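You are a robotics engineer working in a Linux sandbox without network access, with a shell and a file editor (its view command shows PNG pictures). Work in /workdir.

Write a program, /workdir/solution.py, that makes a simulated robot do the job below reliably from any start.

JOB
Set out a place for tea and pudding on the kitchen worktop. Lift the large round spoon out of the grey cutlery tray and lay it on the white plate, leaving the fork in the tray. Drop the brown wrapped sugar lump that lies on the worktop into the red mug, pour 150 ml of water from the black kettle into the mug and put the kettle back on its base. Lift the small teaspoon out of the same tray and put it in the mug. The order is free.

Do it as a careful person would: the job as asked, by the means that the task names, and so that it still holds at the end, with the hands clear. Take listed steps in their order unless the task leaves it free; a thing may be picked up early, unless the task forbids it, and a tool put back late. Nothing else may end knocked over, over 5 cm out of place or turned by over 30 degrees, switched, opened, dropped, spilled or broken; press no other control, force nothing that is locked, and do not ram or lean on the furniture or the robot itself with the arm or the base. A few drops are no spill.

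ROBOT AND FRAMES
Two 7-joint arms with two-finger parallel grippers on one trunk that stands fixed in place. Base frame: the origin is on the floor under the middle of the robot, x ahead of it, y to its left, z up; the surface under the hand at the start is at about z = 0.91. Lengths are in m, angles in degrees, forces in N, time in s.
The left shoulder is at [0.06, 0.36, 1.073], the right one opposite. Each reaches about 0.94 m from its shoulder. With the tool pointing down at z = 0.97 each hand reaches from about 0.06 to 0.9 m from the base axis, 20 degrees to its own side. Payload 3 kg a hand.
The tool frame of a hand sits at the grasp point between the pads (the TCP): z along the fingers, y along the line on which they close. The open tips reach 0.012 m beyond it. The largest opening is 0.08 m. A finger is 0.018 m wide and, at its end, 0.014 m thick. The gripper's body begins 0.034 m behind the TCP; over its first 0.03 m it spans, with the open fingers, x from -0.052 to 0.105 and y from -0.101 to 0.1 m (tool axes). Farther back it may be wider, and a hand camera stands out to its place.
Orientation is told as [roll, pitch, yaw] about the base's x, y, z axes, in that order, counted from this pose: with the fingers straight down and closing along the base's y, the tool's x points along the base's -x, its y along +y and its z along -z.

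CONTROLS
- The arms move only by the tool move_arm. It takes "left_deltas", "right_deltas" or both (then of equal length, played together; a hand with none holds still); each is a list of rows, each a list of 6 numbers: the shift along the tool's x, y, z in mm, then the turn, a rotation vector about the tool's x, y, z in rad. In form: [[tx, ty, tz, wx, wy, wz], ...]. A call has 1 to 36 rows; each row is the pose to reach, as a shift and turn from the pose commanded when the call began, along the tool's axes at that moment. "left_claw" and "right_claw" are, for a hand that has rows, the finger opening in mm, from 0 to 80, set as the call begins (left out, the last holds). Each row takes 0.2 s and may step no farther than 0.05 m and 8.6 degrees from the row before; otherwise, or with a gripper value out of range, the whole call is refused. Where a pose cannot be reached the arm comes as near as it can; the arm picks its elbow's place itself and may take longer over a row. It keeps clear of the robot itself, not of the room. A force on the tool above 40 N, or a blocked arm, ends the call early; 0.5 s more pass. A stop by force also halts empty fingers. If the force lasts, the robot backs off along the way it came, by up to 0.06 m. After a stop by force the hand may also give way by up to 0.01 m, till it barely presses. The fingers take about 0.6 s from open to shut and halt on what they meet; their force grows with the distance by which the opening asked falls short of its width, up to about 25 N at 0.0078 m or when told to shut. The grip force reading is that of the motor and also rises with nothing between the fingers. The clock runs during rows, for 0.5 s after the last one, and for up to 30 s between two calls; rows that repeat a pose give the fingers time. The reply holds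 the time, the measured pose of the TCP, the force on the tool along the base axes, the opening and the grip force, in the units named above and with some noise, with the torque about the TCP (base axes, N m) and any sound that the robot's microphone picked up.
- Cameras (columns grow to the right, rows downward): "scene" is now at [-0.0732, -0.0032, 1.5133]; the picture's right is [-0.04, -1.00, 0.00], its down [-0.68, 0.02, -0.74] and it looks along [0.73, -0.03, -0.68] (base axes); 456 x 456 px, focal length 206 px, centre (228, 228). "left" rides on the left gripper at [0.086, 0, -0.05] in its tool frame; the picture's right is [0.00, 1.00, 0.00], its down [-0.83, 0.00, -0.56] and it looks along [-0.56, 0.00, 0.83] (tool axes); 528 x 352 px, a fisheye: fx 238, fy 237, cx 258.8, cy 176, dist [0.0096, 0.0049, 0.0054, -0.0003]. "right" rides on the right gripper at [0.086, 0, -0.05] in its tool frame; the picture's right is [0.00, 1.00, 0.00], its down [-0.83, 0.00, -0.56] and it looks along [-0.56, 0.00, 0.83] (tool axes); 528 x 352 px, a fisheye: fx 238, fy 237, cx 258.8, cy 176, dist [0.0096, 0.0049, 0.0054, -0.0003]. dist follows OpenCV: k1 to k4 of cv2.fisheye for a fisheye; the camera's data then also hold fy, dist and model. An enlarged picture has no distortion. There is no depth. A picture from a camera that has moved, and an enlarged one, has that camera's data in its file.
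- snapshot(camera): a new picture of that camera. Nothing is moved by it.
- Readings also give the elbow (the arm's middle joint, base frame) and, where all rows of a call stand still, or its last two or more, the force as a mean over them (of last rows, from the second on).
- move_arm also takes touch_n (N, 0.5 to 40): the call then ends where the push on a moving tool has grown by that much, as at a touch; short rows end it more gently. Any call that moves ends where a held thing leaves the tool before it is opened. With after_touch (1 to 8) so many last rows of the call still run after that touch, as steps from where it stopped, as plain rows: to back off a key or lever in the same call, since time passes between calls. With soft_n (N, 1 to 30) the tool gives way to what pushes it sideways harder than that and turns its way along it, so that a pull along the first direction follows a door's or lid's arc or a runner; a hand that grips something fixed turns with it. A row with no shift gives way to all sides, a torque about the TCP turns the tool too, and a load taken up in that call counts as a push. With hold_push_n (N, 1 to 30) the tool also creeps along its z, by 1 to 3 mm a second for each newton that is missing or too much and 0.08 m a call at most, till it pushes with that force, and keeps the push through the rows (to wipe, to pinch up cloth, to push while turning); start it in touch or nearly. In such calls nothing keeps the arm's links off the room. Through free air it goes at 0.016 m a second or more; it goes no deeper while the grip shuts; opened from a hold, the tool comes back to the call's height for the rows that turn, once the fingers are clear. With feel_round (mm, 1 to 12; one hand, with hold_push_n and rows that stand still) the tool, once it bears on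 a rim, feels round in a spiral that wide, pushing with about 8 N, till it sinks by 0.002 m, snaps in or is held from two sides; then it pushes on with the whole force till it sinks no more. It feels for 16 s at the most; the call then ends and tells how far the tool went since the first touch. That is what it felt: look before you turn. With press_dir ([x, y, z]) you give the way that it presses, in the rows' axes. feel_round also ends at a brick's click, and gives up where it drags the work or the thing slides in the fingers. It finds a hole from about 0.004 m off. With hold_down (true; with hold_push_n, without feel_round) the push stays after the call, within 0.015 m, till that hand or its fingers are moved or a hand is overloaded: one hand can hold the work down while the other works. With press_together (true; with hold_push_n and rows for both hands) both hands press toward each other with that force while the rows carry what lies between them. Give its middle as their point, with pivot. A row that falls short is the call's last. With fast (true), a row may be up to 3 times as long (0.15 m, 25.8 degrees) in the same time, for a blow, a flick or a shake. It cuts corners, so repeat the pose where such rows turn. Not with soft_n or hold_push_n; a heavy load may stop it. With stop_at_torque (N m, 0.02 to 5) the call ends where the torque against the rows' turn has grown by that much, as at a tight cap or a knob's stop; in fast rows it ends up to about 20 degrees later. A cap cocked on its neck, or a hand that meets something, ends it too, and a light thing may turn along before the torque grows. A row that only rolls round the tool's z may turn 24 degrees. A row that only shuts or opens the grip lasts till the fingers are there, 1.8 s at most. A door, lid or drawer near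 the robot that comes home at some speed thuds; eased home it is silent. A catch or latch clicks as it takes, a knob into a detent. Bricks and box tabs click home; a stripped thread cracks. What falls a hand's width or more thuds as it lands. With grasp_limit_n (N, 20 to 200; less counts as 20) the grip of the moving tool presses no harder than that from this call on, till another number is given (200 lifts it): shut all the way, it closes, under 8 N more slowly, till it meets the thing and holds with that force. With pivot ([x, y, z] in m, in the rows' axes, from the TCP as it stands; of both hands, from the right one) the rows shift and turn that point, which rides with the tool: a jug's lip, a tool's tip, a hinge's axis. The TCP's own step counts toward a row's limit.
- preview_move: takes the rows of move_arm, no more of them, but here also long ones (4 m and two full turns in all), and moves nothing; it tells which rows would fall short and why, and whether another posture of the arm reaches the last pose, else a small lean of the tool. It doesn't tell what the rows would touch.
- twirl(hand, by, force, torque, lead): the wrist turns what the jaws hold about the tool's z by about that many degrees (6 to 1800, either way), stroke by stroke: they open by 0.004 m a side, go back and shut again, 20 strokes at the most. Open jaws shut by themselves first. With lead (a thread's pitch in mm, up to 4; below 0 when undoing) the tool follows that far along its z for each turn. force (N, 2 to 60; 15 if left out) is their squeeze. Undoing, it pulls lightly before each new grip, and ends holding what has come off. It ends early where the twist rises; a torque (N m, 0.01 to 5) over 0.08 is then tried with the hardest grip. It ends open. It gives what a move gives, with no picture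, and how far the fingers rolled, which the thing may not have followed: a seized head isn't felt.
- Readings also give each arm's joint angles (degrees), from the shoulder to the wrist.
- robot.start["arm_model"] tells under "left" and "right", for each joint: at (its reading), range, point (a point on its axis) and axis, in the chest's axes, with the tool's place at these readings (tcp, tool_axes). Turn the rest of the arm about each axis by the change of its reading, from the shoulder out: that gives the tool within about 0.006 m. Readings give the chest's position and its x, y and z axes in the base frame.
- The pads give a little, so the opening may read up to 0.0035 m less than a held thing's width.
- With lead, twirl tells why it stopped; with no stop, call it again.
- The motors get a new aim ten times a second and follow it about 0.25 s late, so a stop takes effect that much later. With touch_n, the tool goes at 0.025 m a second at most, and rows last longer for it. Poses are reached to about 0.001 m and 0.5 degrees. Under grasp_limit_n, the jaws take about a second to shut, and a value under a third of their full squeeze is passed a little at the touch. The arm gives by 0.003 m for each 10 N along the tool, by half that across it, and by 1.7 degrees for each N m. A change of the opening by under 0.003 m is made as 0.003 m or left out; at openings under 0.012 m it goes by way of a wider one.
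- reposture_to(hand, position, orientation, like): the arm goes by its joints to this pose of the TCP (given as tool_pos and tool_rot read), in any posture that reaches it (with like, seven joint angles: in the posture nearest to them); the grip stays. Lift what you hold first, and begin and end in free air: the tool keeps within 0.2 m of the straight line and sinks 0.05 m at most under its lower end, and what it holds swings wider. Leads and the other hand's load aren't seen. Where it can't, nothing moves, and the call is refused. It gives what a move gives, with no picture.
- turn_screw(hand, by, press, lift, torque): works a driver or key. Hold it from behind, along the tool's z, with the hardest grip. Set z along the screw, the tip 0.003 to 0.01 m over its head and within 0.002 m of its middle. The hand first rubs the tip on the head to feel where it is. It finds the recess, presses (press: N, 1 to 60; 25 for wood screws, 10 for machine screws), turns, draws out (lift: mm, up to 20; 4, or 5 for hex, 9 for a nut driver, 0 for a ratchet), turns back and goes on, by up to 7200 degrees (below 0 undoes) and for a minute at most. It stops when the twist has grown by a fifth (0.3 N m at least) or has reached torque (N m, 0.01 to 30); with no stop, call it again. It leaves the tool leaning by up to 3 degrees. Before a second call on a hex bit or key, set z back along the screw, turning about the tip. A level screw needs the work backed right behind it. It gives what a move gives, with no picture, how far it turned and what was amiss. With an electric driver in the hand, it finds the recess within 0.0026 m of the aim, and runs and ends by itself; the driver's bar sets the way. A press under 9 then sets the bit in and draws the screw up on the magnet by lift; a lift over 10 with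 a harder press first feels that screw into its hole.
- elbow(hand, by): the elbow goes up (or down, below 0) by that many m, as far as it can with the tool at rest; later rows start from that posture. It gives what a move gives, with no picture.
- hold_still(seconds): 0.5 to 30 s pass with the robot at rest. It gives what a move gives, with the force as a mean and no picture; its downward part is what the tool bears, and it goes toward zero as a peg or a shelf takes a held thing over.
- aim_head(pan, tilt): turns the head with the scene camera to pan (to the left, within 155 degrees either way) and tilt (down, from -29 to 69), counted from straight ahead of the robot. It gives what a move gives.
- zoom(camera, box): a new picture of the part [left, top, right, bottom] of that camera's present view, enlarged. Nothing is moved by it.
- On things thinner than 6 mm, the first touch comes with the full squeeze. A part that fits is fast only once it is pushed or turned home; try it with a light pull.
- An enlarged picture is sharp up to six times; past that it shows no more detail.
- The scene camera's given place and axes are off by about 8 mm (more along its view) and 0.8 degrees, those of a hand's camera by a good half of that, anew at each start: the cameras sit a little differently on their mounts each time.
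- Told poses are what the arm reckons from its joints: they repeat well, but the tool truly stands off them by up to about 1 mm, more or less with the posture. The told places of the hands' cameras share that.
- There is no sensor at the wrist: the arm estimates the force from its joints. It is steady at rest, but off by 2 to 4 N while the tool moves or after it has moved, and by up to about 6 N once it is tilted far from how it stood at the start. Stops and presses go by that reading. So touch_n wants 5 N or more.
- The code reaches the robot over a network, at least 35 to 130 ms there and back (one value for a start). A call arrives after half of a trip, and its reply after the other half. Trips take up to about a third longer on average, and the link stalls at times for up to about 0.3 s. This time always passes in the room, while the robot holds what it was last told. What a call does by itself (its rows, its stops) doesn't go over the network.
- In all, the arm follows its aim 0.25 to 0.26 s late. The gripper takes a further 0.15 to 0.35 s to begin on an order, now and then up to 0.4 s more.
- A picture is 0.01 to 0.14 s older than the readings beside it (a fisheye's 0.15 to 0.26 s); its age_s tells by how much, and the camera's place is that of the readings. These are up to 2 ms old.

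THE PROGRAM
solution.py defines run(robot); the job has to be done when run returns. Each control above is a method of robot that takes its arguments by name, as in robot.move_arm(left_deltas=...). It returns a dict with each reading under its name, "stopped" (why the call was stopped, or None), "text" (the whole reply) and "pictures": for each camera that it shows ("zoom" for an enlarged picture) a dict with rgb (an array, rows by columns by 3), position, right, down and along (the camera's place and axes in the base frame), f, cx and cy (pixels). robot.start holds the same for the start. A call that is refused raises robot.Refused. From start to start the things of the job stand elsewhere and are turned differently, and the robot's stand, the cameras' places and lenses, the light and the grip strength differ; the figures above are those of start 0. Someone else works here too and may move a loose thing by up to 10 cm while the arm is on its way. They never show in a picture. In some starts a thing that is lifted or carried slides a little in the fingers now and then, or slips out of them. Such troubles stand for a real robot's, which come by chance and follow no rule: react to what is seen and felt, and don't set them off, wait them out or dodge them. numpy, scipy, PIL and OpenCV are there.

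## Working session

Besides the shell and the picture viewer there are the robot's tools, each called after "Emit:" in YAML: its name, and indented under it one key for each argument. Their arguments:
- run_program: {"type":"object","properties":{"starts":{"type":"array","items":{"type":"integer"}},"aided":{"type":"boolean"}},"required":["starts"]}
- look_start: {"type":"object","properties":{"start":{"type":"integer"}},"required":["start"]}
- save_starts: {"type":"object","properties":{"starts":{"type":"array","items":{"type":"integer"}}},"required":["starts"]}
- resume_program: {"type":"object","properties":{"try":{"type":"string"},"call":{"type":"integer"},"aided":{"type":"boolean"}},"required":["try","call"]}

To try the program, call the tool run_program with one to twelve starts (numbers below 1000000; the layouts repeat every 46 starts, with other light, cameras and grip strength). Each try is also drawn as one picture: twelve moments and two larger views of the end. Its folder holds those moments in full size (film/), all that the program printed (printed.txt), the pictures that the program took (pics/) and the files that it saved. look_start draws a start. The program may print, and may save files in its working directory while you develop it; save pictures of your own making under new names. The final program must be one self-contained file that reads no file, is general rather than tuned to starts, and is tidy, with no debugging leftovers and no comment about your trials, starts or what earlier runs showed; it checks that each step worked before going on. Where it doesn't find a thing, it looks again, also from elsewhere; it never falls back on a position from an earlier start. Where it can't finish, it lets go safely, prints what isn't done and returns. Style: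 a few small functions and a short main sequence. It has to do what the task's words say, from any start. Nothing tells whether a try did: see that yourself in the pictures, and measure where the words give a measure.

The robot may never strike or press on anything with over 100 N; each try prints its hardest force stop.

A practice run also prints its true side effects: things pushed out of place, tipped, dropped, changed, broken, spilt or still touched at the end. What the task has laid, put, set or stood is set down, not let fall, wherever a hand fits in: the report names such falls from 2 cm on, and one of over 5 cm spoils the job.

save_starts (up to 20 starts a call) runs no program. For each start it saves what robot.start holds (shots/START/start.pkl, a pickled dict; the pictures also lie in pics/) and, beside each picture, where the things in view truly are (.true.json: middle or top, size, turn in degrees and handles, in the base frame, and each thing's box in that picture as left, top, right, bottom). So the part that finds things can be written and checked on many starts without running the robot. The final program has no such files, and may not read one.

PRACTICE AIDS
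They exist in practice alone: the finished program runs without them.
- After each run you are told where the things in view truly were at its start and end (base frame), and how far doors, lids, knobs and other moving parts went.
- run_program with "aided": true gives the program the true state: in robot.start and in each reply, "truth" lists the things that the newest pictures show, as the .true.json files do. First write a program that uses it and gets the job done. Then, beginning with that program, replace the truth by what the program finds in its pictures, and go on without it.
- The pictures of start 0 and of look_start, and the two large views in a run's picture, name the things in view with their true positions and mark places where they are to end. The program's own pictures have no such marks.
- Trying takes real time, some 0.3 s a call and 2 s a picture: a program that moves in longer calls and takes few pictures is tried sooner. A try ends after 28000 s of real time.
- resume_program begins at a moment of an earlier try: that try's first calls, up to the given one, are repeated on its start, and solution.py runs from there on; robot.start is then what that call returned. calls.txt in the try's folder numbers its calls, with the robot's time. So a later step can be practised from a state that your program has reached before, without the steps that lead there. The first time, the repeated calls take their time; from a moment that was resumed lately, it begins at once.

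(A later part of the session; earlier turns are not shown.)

```bash
cd /workdir; ls; wc -l src/*; cat runs/027_start0/log.txt | cut -c1-220 | head -120
```

```text
__pycache__
build.sh
dev.py
dry.py
ds.py
e1.py
e2.py
e3.py
e4.py
e5.py
e6.py
geo.py
kin.py
layouts.py
mine
mont.py
pics
plantest.py
reach.py
rect.py
room.py
runs
shots
solution.py
src
src_old
src_old2
src_old3
start0
study.py
study2.py
study3.py
study4.py
study5.py
study6.py
study7.py
t1.py
t10.py
t2.py
t3.py
t4.py
t5.py
t6.py
t7.py
t8.py
t9.py
tst.py
v1.py
v10.py
v11.py
v12.py
v13.py
v14.py
v2.py
v3.py
v4.py
v5.py
v6.py
v7.py
v8.py
v9.py
vt.py
  368 src/a_motion.py
  186 src/b_vision.py
  114 src/c_kitchen.py
  205 src/d_job.py
  108 src/devtools.py
  227 src/e_kettle.py
   41 src/exp1.py
   24 src/exp2.py
   34 src/f_main.py
   31 src/kdev.py
   19 src/x1.py
    9 src/x2.py
 1366 total
[12 18 36] survey [0.83, 0.64, 0.58, 0.84] plate [ 0.6  3.3 -0. ] tray [10.3  1.8 -0. ] sugar [-5.1 -0.6 -0. ] mug [-1.3 -0.2 -0. ] kettle [ 1.8 16.3 -0. ]
[20 47 58] sees mug True [0.69] err [-0.7  0.5  0. ] rot [0.  0.  0.8]
[23 53 65] sees mug True [0.69] err [-1.1  0.1  0. ] rot [0.  0.  0.6]
[23 53 65] rim 0.703 1.323 8
[23 53 69] choose take right 1.506 [314.96, -16.47, 0.99, -0.08, 0.1] 4s
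[28 64 80] stays mug True 0.64 0.64
[31 68 86] stays mug True 0.4 0.4
[32 75 92] touch False short by [-0.1 -0.   0.1] z 0.994
[33 77 94] grip right 0.0061
[38 85 105] touch True short by [0.3 0.6 3.6] z 0.996
[43 92 112] sees mug True [0.76] err [-1.   0.1  0. ] rot [0.  0.  0.6]
[43 92 112] rim 0.906 1.91 130
[43 92 112] === DONE fetch_mug real 77s
[53 108 129] survey [0.83, 0.65, 0.62, 0.84] plate [ 0.6  3.3 -0. ] tray [10.3  1.8 -0. ] sugar [-5.1 -0.6 -0. ] mug [-1.   0.1  0. ] kettle [ 1.8 16.3 -0. ]
[66 133 158] kettle 0.65 err [ 0.1 -1.9 -0. ] rot [ 0.   0.  -0.3] z 0.926 base [0.86, -0.035, 0.921] true [860.2 -35.3 925.9]
[66 133 166] choose turn_kettle right 1.538 [154.13, -0.3, 125.59, 1.0, -0.01, 0.03, 0.03] 8s
[66 133 169] choose stroke right 1.298 [-103.66, 51.07, 43.87, 12.35, -0.97] 3s
[71 163 192] grip right 0.0245
[74 174 210] choose stroke left 1.561 [-23.93, 51.78, -0.23, 4.2, -0.55] 3s
[84 198 232] grip left 0.0229
[99 224 264] kettle 0.66 err [-0.2  1.1 -0. ] rot [0.  0.  1.6] z 0.926 base [0.86, -0.035, 0.921] true [857.7 -34.3 926. ]
[99 224 269] choose seize_kettle right 1.535 [0.45, 125.88, 1.0, 0.01, 0.01, 0.06] 5s
[105 249 288] grip right 0.0
[108 251 295] in hand 0.51 tcp [ 96.3  -1.4 151.3] dir [0.3 1.7 0.2] err [ 1.2  2.7 -1.1] rot [ 0.  -1.5 -0.1] true tilt [0.  0.1] lip [389.6  65.6 212. ] on base [-1.8 -1.2  5. ]
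[111 260 310] in hand 0.5 tcp [ 95.4  -1.2 154.2] dir [-1.6  3.5  0.1] err [-1.2  1.3 -1.1] rot [-0.4 -0.3 -0.6] true tilt [3.2 0.3] lip [388.7  62.9 258.3] on base [-12.2   1.1  55. ]
[111 260 313] pour plan 1.572 [122.5   1.    0.   -0.    0.1]
[115 275 332] stays mug True 0.34 0.34
[115 275 335] in hand 0.42 tcp [ 94.5  -1.6 153.6] dir [-1.4 -8.6 -0.3] err [ 1.4 -1.7  1.6] rot [-0.5 -0.9  0.6] true tilt [52.7  1.3] lip [-96.2 -55.7 206.9]
[118 280 342] water 47.5 0.003 [ 3  9 13]
[118 280 342] tilt 62 volume 0
[121 285 349] stays mug False 0.15 0.15
[124 294 364] in hand 0.51 tcp [ 96.9  -2.5 155.9] dir [-2.5  2.5 -0.9] err [ 2.3  2.2 -1.5] rot [-0.1 -2.1 -0.5] true tilt [-3.3  0.8] lip [384.1  67.1 268. ] on base [ 1.9 -6.8 57.9]
[127 300 375] in hand 0.51 tcp [ 95.8  -2.8 154.9] dir [-1.9  3.1 -1.3] err [2.5 3.7 0.9] rot [ 0.5 -1.7  0.5] true tilt [-1.   0.1] lip [388.6  67.3 229.2] on base [ 0.3 -1.4 21.2]
[131 308 388] in hand 0.51 tcp [ 96.4  -3.  155. ] dir [-2.   3.  -1.2] err [ 3.8  2.7 -1. ] rot [ 0.2 -2.5  0.2] true tilt [-1.5 -0.2] lip [387.4  67.4 215.2] on base [ 1.2 -0.4  6.7]
[131 308 388] stands [ 0.  -1.   1.5] [-0.1 -0.2 -0.1]
[134 317 398] PRINT pour_water: the mug has been moved
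[145 333 415] survey [0.83, 0.65, 0.59, 0.84] plate [ 0.6  3.3 -0. ] tray [10.3  1.8 -0. ] sugar [-5.1 -0.6 -0. ] mug [-1.   0.1  0. ] kettle [-0.6  2.  -0. ]
[159 357 444] kettle 0.65 err [-0.1  1.8 -0. ] rot [ 0.  0. -0.] z 0.926 base [0.86, -0.035, 0.921] true [857.4 -33.5 926. ]
[159 357 451] choose turn_kettle right 1.544 [154.18, -0.76, 125.21, 1.0, 0.05, 0.01, 0.01] 8s
[176 404 495] kettle 0.66 err [-0.   3.6 -0. ] rot [ 0.   0.  -0.9] z 0.926 base [0.86, -0.035, 0.921] true [857.4 -33.5 926. ]
[176 404 499] choose seize_kettle right 1.54 [-0.61, 139.56, 1.0, 0.01, 0.08, 0.03] 4s
[181 425 515] grip right 0.0
[184 427 521] in hand 0.5 tcp [ 95.8  -0.9 153.4] dir [0.3 0.6 0.3] err [-0.   1.8 -0.9] rot [-0.2 -0.6 -0.9] true tilt [-0. -0.] lip [389.6  67.1 212. ] on base [-1.5  0.6  5. ]
[187 435 534] in hand 0.49 tcp [ 96.5  -1.6 155.4] dir [-0.1  2.9 -0.1] err [ 3.9  3.1 -0.5] rot [ 0.1 -3.  -0.1] true tilt [ 0.9 -0.1] lip [388.5  67.3 260.9] on base [-5.1  2.8 54.8]
[187 435 536] pour plan 1.572 [118.7   1.    0.1  -0.    0. ]
[191 450 555] stays mug True 0.31 0.31
[191 450 557] in hand 0.42 tcp [ 94.5  -1.2 155.9] dir [-0.3 -9.  -0.2] err [-0.5 -1.6  1.5] rot [-0.6 -0.2  0.4] true tilt [52.5  0.9] lip [-100.   -46.7  211. ]
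[194 454 564] water 11.0 0.003 [ 2  8 12]
[194 454 564] tilt 62 volume 0
[197 459 571] stays mug False 0.15 0.15
[200 468 584] in hand 0.5 tcp [ 95.4  -2.3 155.9] dir [-0.7  1.8 -1.4] err [ 4.   3.6 -1.2] rot [ 0.5 -2.4 -0. ] true tilt [-2.   0.7] lip [380.9  66.1 262.1] on base [-3.9 -3.3 53.2]
[203 474 593] in hand 0.51 tcp [ 95.3  -2.4 156. ] dir [-0.7  1.5 -1.2] err [ 3.1  3.3 -0.6] rot [ 0.3 -1.9  0.3] true tilt [-1.5 -0.8] lip [387.5  66.  229. ] on base [ 2.6  0.6 20.5]
[207 481 603] in hand 0.51 tcp [ 95.2  -2.2 156. ] dir [-0.8  1.5 -1.1] err [ 4.3  2.7 -1.1] rot [ 0.1 -2.3  0. ] true tilt [-2.1 -0.1] lip [387.3  68.4 216.6] on base [ 3.1 -0.6  7.5]
[207 481 603] stands [-0.6 -0.   2.3] [-0.4 -0.3  0.4]
[210 489 611] PRINT pour_water: the mug has been moved
[220 505 628] survey [0.83, 0.64, 0.63, 0.84] plate [ 0.6  3.3 -0. ] tray [10.3  1.8 -0. ] sugar [-5.1 -0.6 -0. ] mug [-1.   0.1  0. ] kettle [ 1.1  3.9 -0. ]
[228 517 645] kettle 0.62 err [ 3.6  1.7 -0. ] rot [ 0.   0.  12.2] z 0.926 base [0.86, -0.035, 0.921] true [858.5 -33.1 926.1]
[228 517 652] choose turn_kettle right 1.519 [152.37, -2.93, 112.96, 0.97, -0.07, 0.02, 0.0] 7s
[228 517 655] choose stroke left 1.576 [-10.84, 61.5, -6.05, -0.05, 0.63] 3s
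[232 541 672] PRINT pour_water: stopped in row 8 (left hand): the force on the tool changed by as much as was asked; the commanded pose now lies on the row's line, as far along as the tool got
[240 554 684] survey [0.83, 0.64, 0.63, 0.84] plate [ 0.6  3.3 -0. ] tray [10.3  1.8 -0. ] sugar [-5.1 -0.6 -0. ] mug [-1.   0.1  0. ] kettle [ 9.8  2.9 -0. ]
[253 576 709] kettle 0.62 err [ 2.8  1.3 -0. ] rot [ 0.   0.  11.5] z 0.926 base [0.86, -0.035, 0.921] true [864.3 -35.6 925.9]
[253 576 715] choose turn_kettle right 1.534 [151.89, -1.32, 127.93, 1.0, 0.03, 0.07, 0.03] 6s
[253 576 718] choose stroke right 1.57 [-10.67, 54.81, -2.13, 0.04, 0.21] 2s
[257 601 736] PRINT pour_water: stopped in row 8 (right hand): the force on the tool changed by as much as was asked; the commanded pose now lies on the row's line, as far along as the tool got
[259 605 740] PRINT not done: pour_water
[266 615 751] survey [0.83, 0.65, 0.6, 0.84] plate [ 0.6  3.3 -0. ] tray [10.3  1.8 -0. ] sugar [-5.1 -0.6 -0. ] mug [-1.   0.1  0. ] kettle [ 1.7  2.1 -0. ]
[272 625 759] sees sugar True [0.8] err [-0.8 -1.1  0. ] rot [ 0.   0.  -0.2]
[272 625 762] choose take right 1.341 [0.86, 11.41, -0.0, 100.9, -15.79, -0.01, 0.0, 0.03] 3s
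[277 635 771] stays sugar True 0.61 0.61
[280 638 774] stays sugar True 0.5 0.54
[281 644 778] touch False short by [ 0.3 -0.7  0. ] z 0.924
[282 646 779] grip right 0.0213
[285 652 790] stays mug True 0.61 0.61
[287 654 796] MOVED wrapped sugar lump [0.524, -0.128, 1.012] [0.523, -0.129, 0.922] 48.0 48.0 tool at 0.098
[291 662 803] sees mug True [0.74] err [-0.9  0.8  0. ] rot [0.  0.  0.6]
[291 662 803] brown 0.278
[291 662 803] === DONE drop_sugar real 51s
[298 671 813] survey [0.83, 0.65, 0.26, 0.84] plate [ 0.6  3.3 -0. ] tray [10.3  1.8 -0. ] sugar NONE mug [-0.9  0.8  0. ] kettle [ 1.7  2.1 -0. ]
[302 679 822] sees teaspoon True [0.93, 0.87, 0.81] err [-1.8 -1.6 -1.1] rot [0.  0.  0.8]
[302 679 822] sees tray True [0.63] err [-1.  -1.9  0. ] rot [ 0.   0.  -0.7]
[302 679 825] choose take right 1.349 [17.22, -49.32, 70.0, -0.02, 0.12, 0.04] 4s
[312 700 846] stays teaspoon True 0.96 0.96
[315 704 851] stays teaspoon True 0.82 0.82
[317 711 858] touch True short by [-3.   0.5 10. ] z 0.93
[318 712 860] grip right 0.0088
[321 721 876] stays mug True 0.55 0.55
[323 730 887] touch False short by [ 0.3 -0.1  0.2] z 1.032
[324 730 889] MOVED teaspoon [0.52, -0.124, 0.983] [0.513, -0.12, 0.972] -51.0 -47.0 tool at 0.06
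[329 739 899] sees mug True [0.74] err [-1.1  0.7  0. ] rot [0.  0.  0.1]
[329 739 899] rim 0.0 1.918 10
[329 739 899] === DONE stand_teaspoon real 86s
[336 749 910] survey [0.83, 0.65, 0.29, 0.81] plate [ 0.6  3.3 -0. ] tray [-1.  -0.9  0. ] sugar NONE mug [-1.1  0.7  0. ] kettle [ 1.7  2.1 -0. ]
[341 758 919] sees mug True [0.74] err [-0.9  0.8  0. ] rot [0.  0.  0.3]
[341 758 919] rim 0.0 1.984 10
[341 758 922] choose take right 1.164 [105.17, -4.93, -0.32, 0.07, 0.06] 3s
[346 768 930] stays mug True 0.58 0.58
[349 772 934] stays mug True 0.48 0.48
[350 778 938] touch False short by [ 0.4  0.1 -0.5] z 0.994
[351 780 940] grip right 0.0058
[356 788 950] DEVIATES move_arm right from [  -5.3   13.7   10.   113.5   -7.5   49.4 -131.6] want [  -5.3   13.6   10.   113.5   -7.4   49.4 -131.6] got [  -5.3   13.6   10.   113.4   -7.6   49.6 -131.5] gap 0.003
[356 789 950] touch True short by [-0.8 -0.8  3.9] z 0.996
[357 789 952] DEVIATES move_arm right from [  -5.3   13.6   10.   113.4   -7.6   49.6 -131.5] want [  -5.3   13.6   10.   113.5   -7.5   49.6 -131.5] got [  -5.3   13.7   10.   113.4   -7.6   49.6 -131.5] gap 0.003
[361 796 956] MOVED wrapped sugar lump [0.522, -0.128, 0.922] [0.691, -0.296, 0.922] 46.0 45.0 tool at 14.856
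[361 796 957] sees mug True [0.62] err [-1.6 -1.2  0. ] rot [0.  0.  0.7]
[361 796 957] rim 0.0 1.053 12
[361 796 957] === DONE return_mug real 47s
[370 810 966] survey [0.83, 0.65, 0.41, 0.82] plate [ 0.6  3.3 -0. ] tray [-1.  -0.9  0. ] sugar NONE mug [-1.6 -1.2  0. ] kettle [ 1.7  2.1 -0. ]
[374 817 971] sees plate True [0.91] err [-1.1 -0.2  0. ] rot [  -0.    -0.  -107.6]
[377 821 977] sees spoon True [0.22, 0.24, 0.24, 0.94, 0.9, 0.81] err [-1.3 -1.2  0.5] rot [0.  0.  0.6]
[377 821 977] sees tray True [0.64] err [-0.5 -1.7  0. ] rot [0.  0.  0.4]
[377 821 980] choose take left 1.373 [-0.93, -0.4, -11.54, 0.02, -0.01, 0.03] 3s
[382 831 986] stays spoon True 0.84 0.84
[385 835 990] stays spoon True 0.82 0.82
[387 843 996] touch True short by [ 0.2 -0.3  6.9] z 0.927
[388 845 997] grip left 0.009
[391 850 1004] stays plate True 0.7 0.7
[394 856 1009] touch True short by [ 0.3  0.9 10.1] z 0.943
[400 865 1016] sees plate True [0.76] err [-0.6 -0.2  0. ] rot [  -0.    -0.  -102.7]
[400 865 1017] === DONE lay_spoon real 51s
```

```bash
cd /workdir; cat src/a_motion.py
```

```text
from collections import namedtuple

import cv2
import numpy as np
from numpy.linalg import inv
from scipy import ndimage
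from scipy.interpolate import PchipInterpolator
from scipy.spatial.transform import Rotation

RNG = np.random.default_rng(0)
TOP = 0.91                                       # height of the worktop
RIM = 0.092                                      # height of the mug

# Obstacles as boxes (x from, to, y from, to, z from, to, rounding of the upright edges) in the frame of what is named first.
# The room's origin lies under the worktop's back right corner, with x into the wall and y to the left.
BULK = {'room worktop': [(-0.61, 1, -2, 3, 0, TOP, 0)],
        'room walls': [(0, 1, -2, 3, 0, 3, 0), (-3, 1, 1.43, 3, 0, 3, 0)],
        'room cabinet': [(-0.595, 1, -2, 0, 0, 3, 0), (-0.635, 0, -2, -0.035, 0, 3, 0)],
        'room cupboards': [(-0.355, 1, -2, 3, 1.375, 3, 0), (-0.39, 0, 0.47, 0.5, 1.385, 1.62, 0), (-0.39, 0, 0.9, 1.05, 1.385, 1.62, 0)],
        'room tap': [(-0.3, 1, 0.95, 3, 0, 1.25, 0)],
        'head': [(-0.1, -0.1, 0, 0, 0, 1.65, 0.12)],
        'mug': [(0, 0, 0, 0, -1, 0.092, 0.04), (0.04, 0.072, 0, 0, -1, 0.08, 0.007)],
        'plate': [(0, 0, 0, 0, -1, 0.024, 0.095)],
        'handle': [(0.03, 0.055, 0, 0, 0.09, 0.117, 0.006)],          # the teaspoon's, where it stands out of the mug
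        'sugar': [(-0.017, 0.017, -0.011, 0.011, -1, 0.022, 0)],
        'tray': [(-0.113, 0.113, y, y, -1, 0.03, 0.002) for y in (-0.106, 0, 0.106)]
        + [(x, x, -0.106, 0.106, -1, 0.03, 0.002) for x in (-0.113, 0.113)],
        'base': [(0, 0, 0, 0, -1, 0, 0.087)],
        'kettle': [(0, 0, 0, 0, -1, 0.15, 0.075), (0, 0, 0, 0, -1, 0.215, 0.058), (-0.01, -0.01, 0, 0, -1, 0.238, 0.013),
                   (0.054, 0.054, -0.093, -0.093, -1, 0.03, 0.02)],
        'kettle handle': [(0.05, 0.12, 0, 0, -1, 0.205, 0.012)]}

# The gripper as balls (x, y, z, radius) in the tool frame: palm, body, side box, camera, its arm, flange.
GRIPPER = ([(0, y, -0.056, 0.023) for y in np.linspace(-0.08, 0.08, 7)]
           + [(0, y, -0.085, 0.029) for y in np.linspace(-0.075, 0.075, 5)]
           + [(-0.036, 0, -0.055, 0.024), (0.092, 0, -0.063, 0.022), (0.055, 0, -0.078, 0.012), (0, 0, -0.13, 0.048)])


# Poses of the tool, one array of candidates for each stop, and the loads (points in the tool frame) taken on at some stops.
Path = namedtuple('Path', 'poses cost loads', defaults=(0, {}))


class Failed(Exception):
    """A step did not work."""


def search(score, low, high, count=200, rounds=20, first=1000):
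    """Evolves values between low and high toward the highest score. Gives the best values and their score."""
    values = RNG.uniform(low, high, (first, len(low)))
    elite, scores = values[:0], []
    for _ in range(rounds):
        scores = np.concatenate([scores, *map(score, np.array_split(values, len(values) // 400 + 1))])
        order = np.argsort(-scores)[:count // 5]
        elite, scores = np.vstack([elite, values])[order], scores[order]
        a, b, c = elite[RNG.integers(len(elite), size=(3, count))]
        values = np.clip(a + RNG.uniform(0.05, 0.8, (count, 1)) * (b - c), low, high)
    return elite[0], scores[0]


# ---------------------------------------------------------------- poses (4 x 4 matrices, or arrays of them)

def frame(rotation, position):
    shape = np.broadcast_shapes(np.shape(rotation)[:-2], np.shape(position)[:-1])
    pose = np.zeros(shape + (4, 4))
    pose[..., :3, :3], pose[..., :3, 3], pose[..., 3, 3] = rotation, position, 1
    return pose


def shift(x=0, y=0, z=0):
    return frame(np.eye(3), np.stack(np.broadcast_arrays(x, y, z), -1))


def turn(axis, degrees):
    angles = np.reshape(degrees, (-1, 1)).astype(float)
    return frame(Rotation.from_euler(axis, angles, degrees=True).as_matrix().reshape(np.shape(degrees) + (3, 3)), np.zeros(3))


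def tool(heading, lean=0, spin=0):
    """The fingers lean from straight down toward a heading; with spin 0 the camera trails, with 180 it leads."""
    return turn('z', heading) @ turn('y', 180 - np.asarray(lean)) @ turn('z', spin)


def place(pose, points):
    return np.asarray(points) @ np.swapaxes(pose[..., :3, :3], -1, -2) + pose[..., None, :3, 3]


def spot(pose):
    return pose[..., :3, 3]


def heading_of(pose):
    return np.degrees(np.arctan2(pose[..., 1, 0], pose[..., 0, 0]))


def wrap(degrees):
    return (degrees + 180) % 360 - 180


def rotvec(a, b):
    """The turn from pose a to pose b, about the base's axes."""
    change = b[..., :3, :3] @ np.swapaxes(a[..., :3, :3], -1, -2)
    return Rotation.from_matrix(change.reshape(-1, 3, 3)).as_rotvec().reshape(change.shape[:-1])


def blend(a, b, share):
    part = rotvec(a, b) * share
    change = Rotation.from_rotvec(part.reshape(-1, 3)).as_matrix().reshape(part.shape + (3,))
    return frame(change @ a[..., :3, :3], spot(a) + (spot(b) - spot(a)) * share)


def between(a, b, steps):
    return [blend(a, b, (i + 1) / steps) for i in range(steps)]


# ---------------------------------------------------------------- free space

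def beyond(a, b):
    """Signed distance from a corner, from the distances beyond its two faces."""
    return np.sqrt(np.maximum(a, 0) ** 2 + np.maximum(b, 0) ** 2) + np.minimum(np.maximum(a, b), 0)


def distance(poses, points, but=()):
    """From points to the nearest of the obstacles whose poses are known."""
    columns = np.float32(points.reshape(-1, 3).T)
    gaps = [np.ones_like(columns[0])]
    for name, boxes in BULK.items():
        pose = poses.get(name.split()[0])
        if pose is not None and not name.startswith(tuple(but)):
            x, y, z = np.float32(pose[:3, :3].T) @ (columns - np.float32(pose[:3, 3:]))
            for x0, x1, y0, y1, z0, z1, rounding in boxes:
                aside = beyond(np.maximum(x0 - x, x - x1), np.maximum(y0 - y, y - y1))
                gaps.append(beyond(aside - rounding, np.maximum(z0 - z, z - z1)))
    return np.min(gaps, 0).reshape(points.shape[:-1])


def least_gap(a, b, reach):
    """Between two sets of balls whose radii add up to reach."""
    a, b = np.float32(a), np.float32(b)
    squares = np.einsum('...i,...i', a, a)[..., None] + np.einsum('...i,...i', b, b)[..., None, :] - 2 * a @ np.swapaxes(b, -1, -2)
    return (np.sqrt(np.abs(squares)) - np.float32(reach)).reshape(*a.shape[:-2], -1).min(-1)


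def fingers(opening):
    """Points of the fingers at an opening (mm), a little short of their tips so that these may touch what a thing lies on."""
    half = opening / 2000
    return np.array([(x, side * (half + y), z) for side in (-1, 1) for x, y, z in (
        (-0.005, 0.012, 0.002), (0.005, 0.012, 0.002), (0, 0.024, -0.026))])


# ---------------------------------------------------------------- an arm

class Arm:
    """One arm: its kinematics, a model of its bulk, and moves that are checked against the free space."""

    def __init__(self, robot, hand, poses, readings):
        self.robot, self.hand, self.poses, self.readings = robot, hand, poses, readings
        self.other, self.rest, self.parked = None, self.q, True
        self.load = fingers(80)                  # points of the fingers and of what they hold, in the tool frame
        self.trail = None                        # the poses passed since the fingers shut
        model, chest = robot.start['arm_model'][hand], np.array(robot.start['chest position'])
        self.at = np.array(model['at'])
        self.low, self.high = np.array(model['range']).T
        self.low[1] = -58                        # farther back, the elbow comes too near the trunk
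        self.points = p = np.array(model['point']) + chest
        self.axes = np.array(model['axis']) / np.linalg.norm(model['axis'], axis=1)[:, None]
        self.skew = np.cross(np.eye(3), self.axes[:, None])
        self.tcp = frame(Rotation.from_matrix(np.transpose(model['tool_axes'])).as_matrix(), model['tcp'] + chest)
        side = 1 if hand == 'right' else -1
        ahead, across, down = self.axes[4] * side, self.axes[5] * side, self.tcp[:3, 2]
        offset = p[6] - p[5] - down * ((p[6] - p[5]) @ down)
        balls = [(0, p[1] - (0, 0, z), 0.085) for z in (0, 0.12, 0.24)]
        balls += [(2, p[1] + (p[2] - p[1]) * t, 0.06) for t in (0.35, 0.6, 0.8)]
        balls += [(3, p[3] + self.axes[3] * t, 0.058) for t in (-0.055, 0, 0.055)]
        balls += [(4, p[4] - ahead * t + across * u, r) for t, u, r in (
            (0.33, 0, 0.057), (0.27, 0, 0.057), (0.21, 0, 0.057), (0.15, 0.055, 0.05), (0.08, 0.08, 0.046), (0, 0.075, 0.057))]
        balls += [(5, p[4] + offset * t - down * u, 0.054) for t, u in ((0, 0), (0.5, 0.01), (1, 0.03), (1, -0.025))]
        balls += [(6, place(self.tcp, [ball[:3]])[0], ball[3]) for ball in GRIPPER + [(0, -0.06 * side, -0.125, 0.032)]]
        self.link, self.centres, self.radii = (np.array(column) for column in zip(*balls))

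    def read(self, name):
        return np.array(self.readings[f'{self.hand}_{name}'])

    @property
    def q(self):
        return self.read('joint angles')

    @property
    def pose(self):
        rotation = Rotation.from_euler('xyz', self.read('tool_rot'), degrees=True).as_matrix()
        return frame(rotation, self.read('tool_pos')) @ tool(0)

    # kinematics, for any array of postures

    def links(self, q):
        angle = np.radians(q - self.at)[..., None, None]
        rotation = np.eye(3) + np.sin(angle) * self.skew + (1 - np.cos(angle)) * (self.skew @ self.skew)
        links = frame(rotation, self.points - (rotation @ self.points[..., None])[..., 0])
        for i in range(1, 7):
            links[..., i, :, :] = links[..., i - 1, :, :] @ links[..., i, :, :]
        return links

    def forward(self, q):
        return self.links(q)[..., 6, :, :] @ self.tcp

    def balls(self, q):
        links = self.links(q)
        return np.concatenate([place(links[..., i, :, :], self.centres[self.link == i]) for i in range(7)], -2)

    def solve(self, pose, q, rounds):
        """Damped least-motion steps toward the pose, as the arm itself takes them. Gives the posture and its miss."""
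        for _ in range(rounds):
            links = self.links(q)
            now = links[..., 6, :, :] @ self.tcp
            axes = (links[..., :3, :3] @ self.axes[..., None])[..., 0]
            points = (links[..., :3, :3] @ self.points[..., None])[..., 0] + spot(links)
            miss = np.concatenate([spot(pose) - spot(now), 0.3 * rotvec(now, pose)], -1)
            jacobian = np.concatenate([np.cross(axes, spot(now)[..., None, :] - points), 0.3 * axes], -1)
            square = np.swapaxes(jacobian, -1, -2) @ jacobian + 4e-4 * np.eye(6)
            step = np.degrees(jacobian @ np.linalg.solve(square, miss[..., None]))[..., 0]
            q = np.clip(q + step / np.maximum(1, np.abs(step).max(-1, keepdims=True) / 20), self.low, self.high)
        return q, np.linalg.norm(miss, axis=-1)

    def clearance(self, q, load, but=()):
        """The least gaps of the arm (to the room, the things, the parked other arm and its own upper part) and of its load."""
        balls = self.balls(q)
        moving, far, near = np.sum(self.link < 2), np.sum(self.link < 6), np.sum(self.link < 4)
        room = (distance(self.poses, balls[..., moving:, :], but) - self.radii[moving:]).min(-1)
        other = least_gap(balls, self.other.balls(self.other.rest), self.radii[:, None] + self.other.radii)
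        own = least_gap(balls[..., far:, :], balls[..., :near, :], self.radii[far:, None] + self.radii[:near])
        return np.minimum(room, np.minimum(other, own) - 0.02), distance(self.poses, place(self.forward(q), load), but).min(-1)

    def rate(self, path, q, but=()):
        """Plays candidate paths through. The merit grows with clearance and joint slack, and is below 0 where they fail."""
        ease, fault, travel, load = [], 0, 0, self.load
        for i, pose in enumerate(path.poses):
            last, (q, miss), load = q, self.solve(pose, q, 4), path.loads.get(i, load)
            slack = np.minimum(q - self.low, self.high - q - (0, 0, 0, 3, 0, 0, 0)).min(-1) / 1000
            margins = np.stack([*self.clearance(q, load, but), slack], -1)
            ease.append(np.minimum(margins, (0.04, 0.02, 0.02)))
            fault = np.maximum.reduce(np.broadcast_arrays(fault, 0.004 - margins.min(-1), miss - 0.002))
            travel = travel + np.linalg.norm(q - last, axis=-1)
        merit = 1 + 5 * (np.min(ease, 0) + np.mean(ease, 0) / 2).sum(-1) - path.cost - travel * 1e-4
        return np.where(fault > 0, -fault, merit)

    def plan(self, path, bounds=(), onward=False, but=(), effort=1):
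        """Searches a family of paths, begun in any elbow-up posture or onward from the present one.
        Gives the merit, the path's values and its first posture."""
        postures = [self.q] * 2 if onward else [(-60, -40, -110, 30, -155, -20, -200), (130, 70, 110, 160, 155, 120, 110)]
        low, high = np.hstack([np.reshape(bounds, (-1, 2)).T, postures])

        def score(values):
            candidates = path(*values.T[:-7])
            q = values[:, -7:]
            if not onward:
                q[:] = self.solve(candidates.poses[0], q, 16)[0]
            return self.rate(candidates, q, but) - np.linalg.norm(q - self.q, axis=1) * 2.5e-4

        found, merit = search(score, low, high, 100, int(7 * effort), int(400 * effort))
        return merit, found[:-7], found[-7:]

    # moves

    def note(self, reply):
        self.readings.update(reply)
        return reply['stopped']

    def move(self, *poses, step=0.03, swing=6, rest=0, **options):
        """Straight moves through the poses, in rows no longer than step (m) and swing (degrees). Tells of a stop."""
        rows = [self.pose]
        for pose in poses:
            size = max(np.linalg.norm(spot(pose) - spot(rows[-1])) / step, np.degrees(np.linalg.norm(rotvec(rows[-1], pose))) / swing)
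            rows += between(rows[-1], pose, max(1, int(np.ceil(size))))
        rows = rows[1:] + rows[-1:] * rest
        for part in np.array_split(rows, -(-len(rows) // 36)):
            if self.trail is not None:
                self.trail += [self.pose, *part[:-1]]
            local = inv(self.pose) @ part
            options[f'{self.hand}_deltas'] = np.hstack([1000 * spot(local), rotvec(np.eye(4), local)]).tolist()
            stopped = self.note(self.robot.move_arm(**options))
            if stopped:
                return stopped

    def go(self, *poses, **options):
        stopped = self.move(*poses, **options)
        if stopped:
            raise Failed(stopped)

    def touch(self, pose):
        """Feels its way to a pose, and eases off where it meets something. Tells whether it did."""
        stopped = self.move(pose, step=0.0015, swing=1, touch_n=6)
        if stopped:
            self.go(shift(z=0.0008) @ self.pose)
        return bool(stopped)

    def grip(self, opening):
        """Sets the fingers (mm) and gives the width that they reach (m)."""
        self.note(self.robot.move_arm(**{f'{self.hand}_deltas': [[0] * 6] * 3, f'{self.hand}_claw': float(opening)}))
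        self.load, self.trail = fingers(opening), None if opening else []
        return self.read('width')

    def route(self, goal, shortest):
        """Postures that lead to the goal with room to spare: a tree of ways grows from each end until the two meet."""
        ends = np.array([self.q, goal])
        gaps = np.minimum(*self.clearance(ends, self.load)) - 0.006
        low, high = np.maximum(ends.min(0) - 70, self.low + 8), np.minimum(ends.max(0) + 70, self.high - 8)

        def free(a, b, room):
            q = np.linspace(a, b, 4 + int(np.abs(b - a).max() / 3), axis=-2)
            wanted = np.minimum(room, (gaps + np.linalg.norm(q[..., None, :] - ends, axis=-1) * 8e-4).min(-1))
            return (np.minimum(*self.clearance(q, self.load)) > wanted).all(-1)

        def nearest(tree, postures):
            tips = np.array([way[-1] for way in tree])
            index = np.linalg.norm(postures[:, None] - tips, axis=2).argmin(1)
            return [tree[i] for i in index], tips[index]

        if shortest and free(*ends, 0.035):
            return [goal]
        trees = [[(end,)] for end in ends]
        for count, room in enumerate(np.linspace(0.035, 0.012, 200)):
            tree, aims = trees[count % 2], RNG.uniform(low, high, (30, 7))
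            ways, tips = nearest(tree, aims)
            steps = tips + (aims - tips) * RNG.uniform(8, 45, (30, 1)) / np.linalg.norm(aims - tips, axis=1, keepdims=True)
            steps = np.clip(steps, self.low, self.high)
            grown = np.flatnonzero(free(tips, steps, room))
            tree += [(*ways[i], steps[i]) for i in grown]
            others, tips = nearest(trees[1 - count % 2], steps)
            for i in sorted(grown, key=lambda i: np.linalg.norm(steps[i] - tips[i]))[:3]:
                if free(steps[i], tips[i], room):
                    way, stops = np.array([*ways[i], steps[i], *others[i][::-1]])[::(-1) ** count], []
                    while len(way) > 1:
                        way = way[max(1, np.flatnonzero(free(way[0], way, room) & shortest).max(initial=0)):]
                        stops.append(way[0])
                    return stops
        raise Failed(f'the {self.hand} arm finds no free way')

    def travel(self, goal):
        """Goes to a posture by the joints, in legs short enough for the arm to keep to the planned line."""
        self.other.park()
        self.parked = False
        for attempt in range(5):
            try:
                for stop in self.route(goal, attempt < 2):
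                    for q in np.linspace(self.q, stop, 2 + int(np.abs(stop - self.q).max() // (30 if attempt else 70)))[1:]:
                        pose = self.forward(q) @ tool(0)
                        angles = Rotation.from_matrix(pose[:3, :3]).as_euler('xyz', degrees=True)
                        stopped = self.note(self.robot.reposture_to(hand=self.hand, position=spot(pose).tolist(),
                                                                    orientation=angles.tolist(), like=q.tolist()))
                        if stopped:
                            raise Failed(stopped)
                return
            except self.robot.Refused:
                continue
        raise Failed(f'the {self.hand} arm refuses its way')

    def park(self):
        if not self.parked:
            self.travel(self.rest)
            self.parked = True

    def clear_out(self):
        """Draws back from the cupboards, and goes to rest beside the trunk, out of the other arm's way and the head's view."""
        self.go(shift(*self.poses['room'][:3, :2] @ (-0.07, 0.025)) @ self.pose, step=0.02)
        side = 1 if self.hand == 'left' else -1
        _, _, rest = self.plan(lambda x, y, z, heading: Path([shift(x, side * y, z) @ tool(heading)], (x - y + 0.5) / 4),
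                               [(0.25, 0.4), (0.25, 0.55), (1.2, 1.3), (-40, 40)])
        self.travel(rest)
        self.rest, self.parked = rest, True
```

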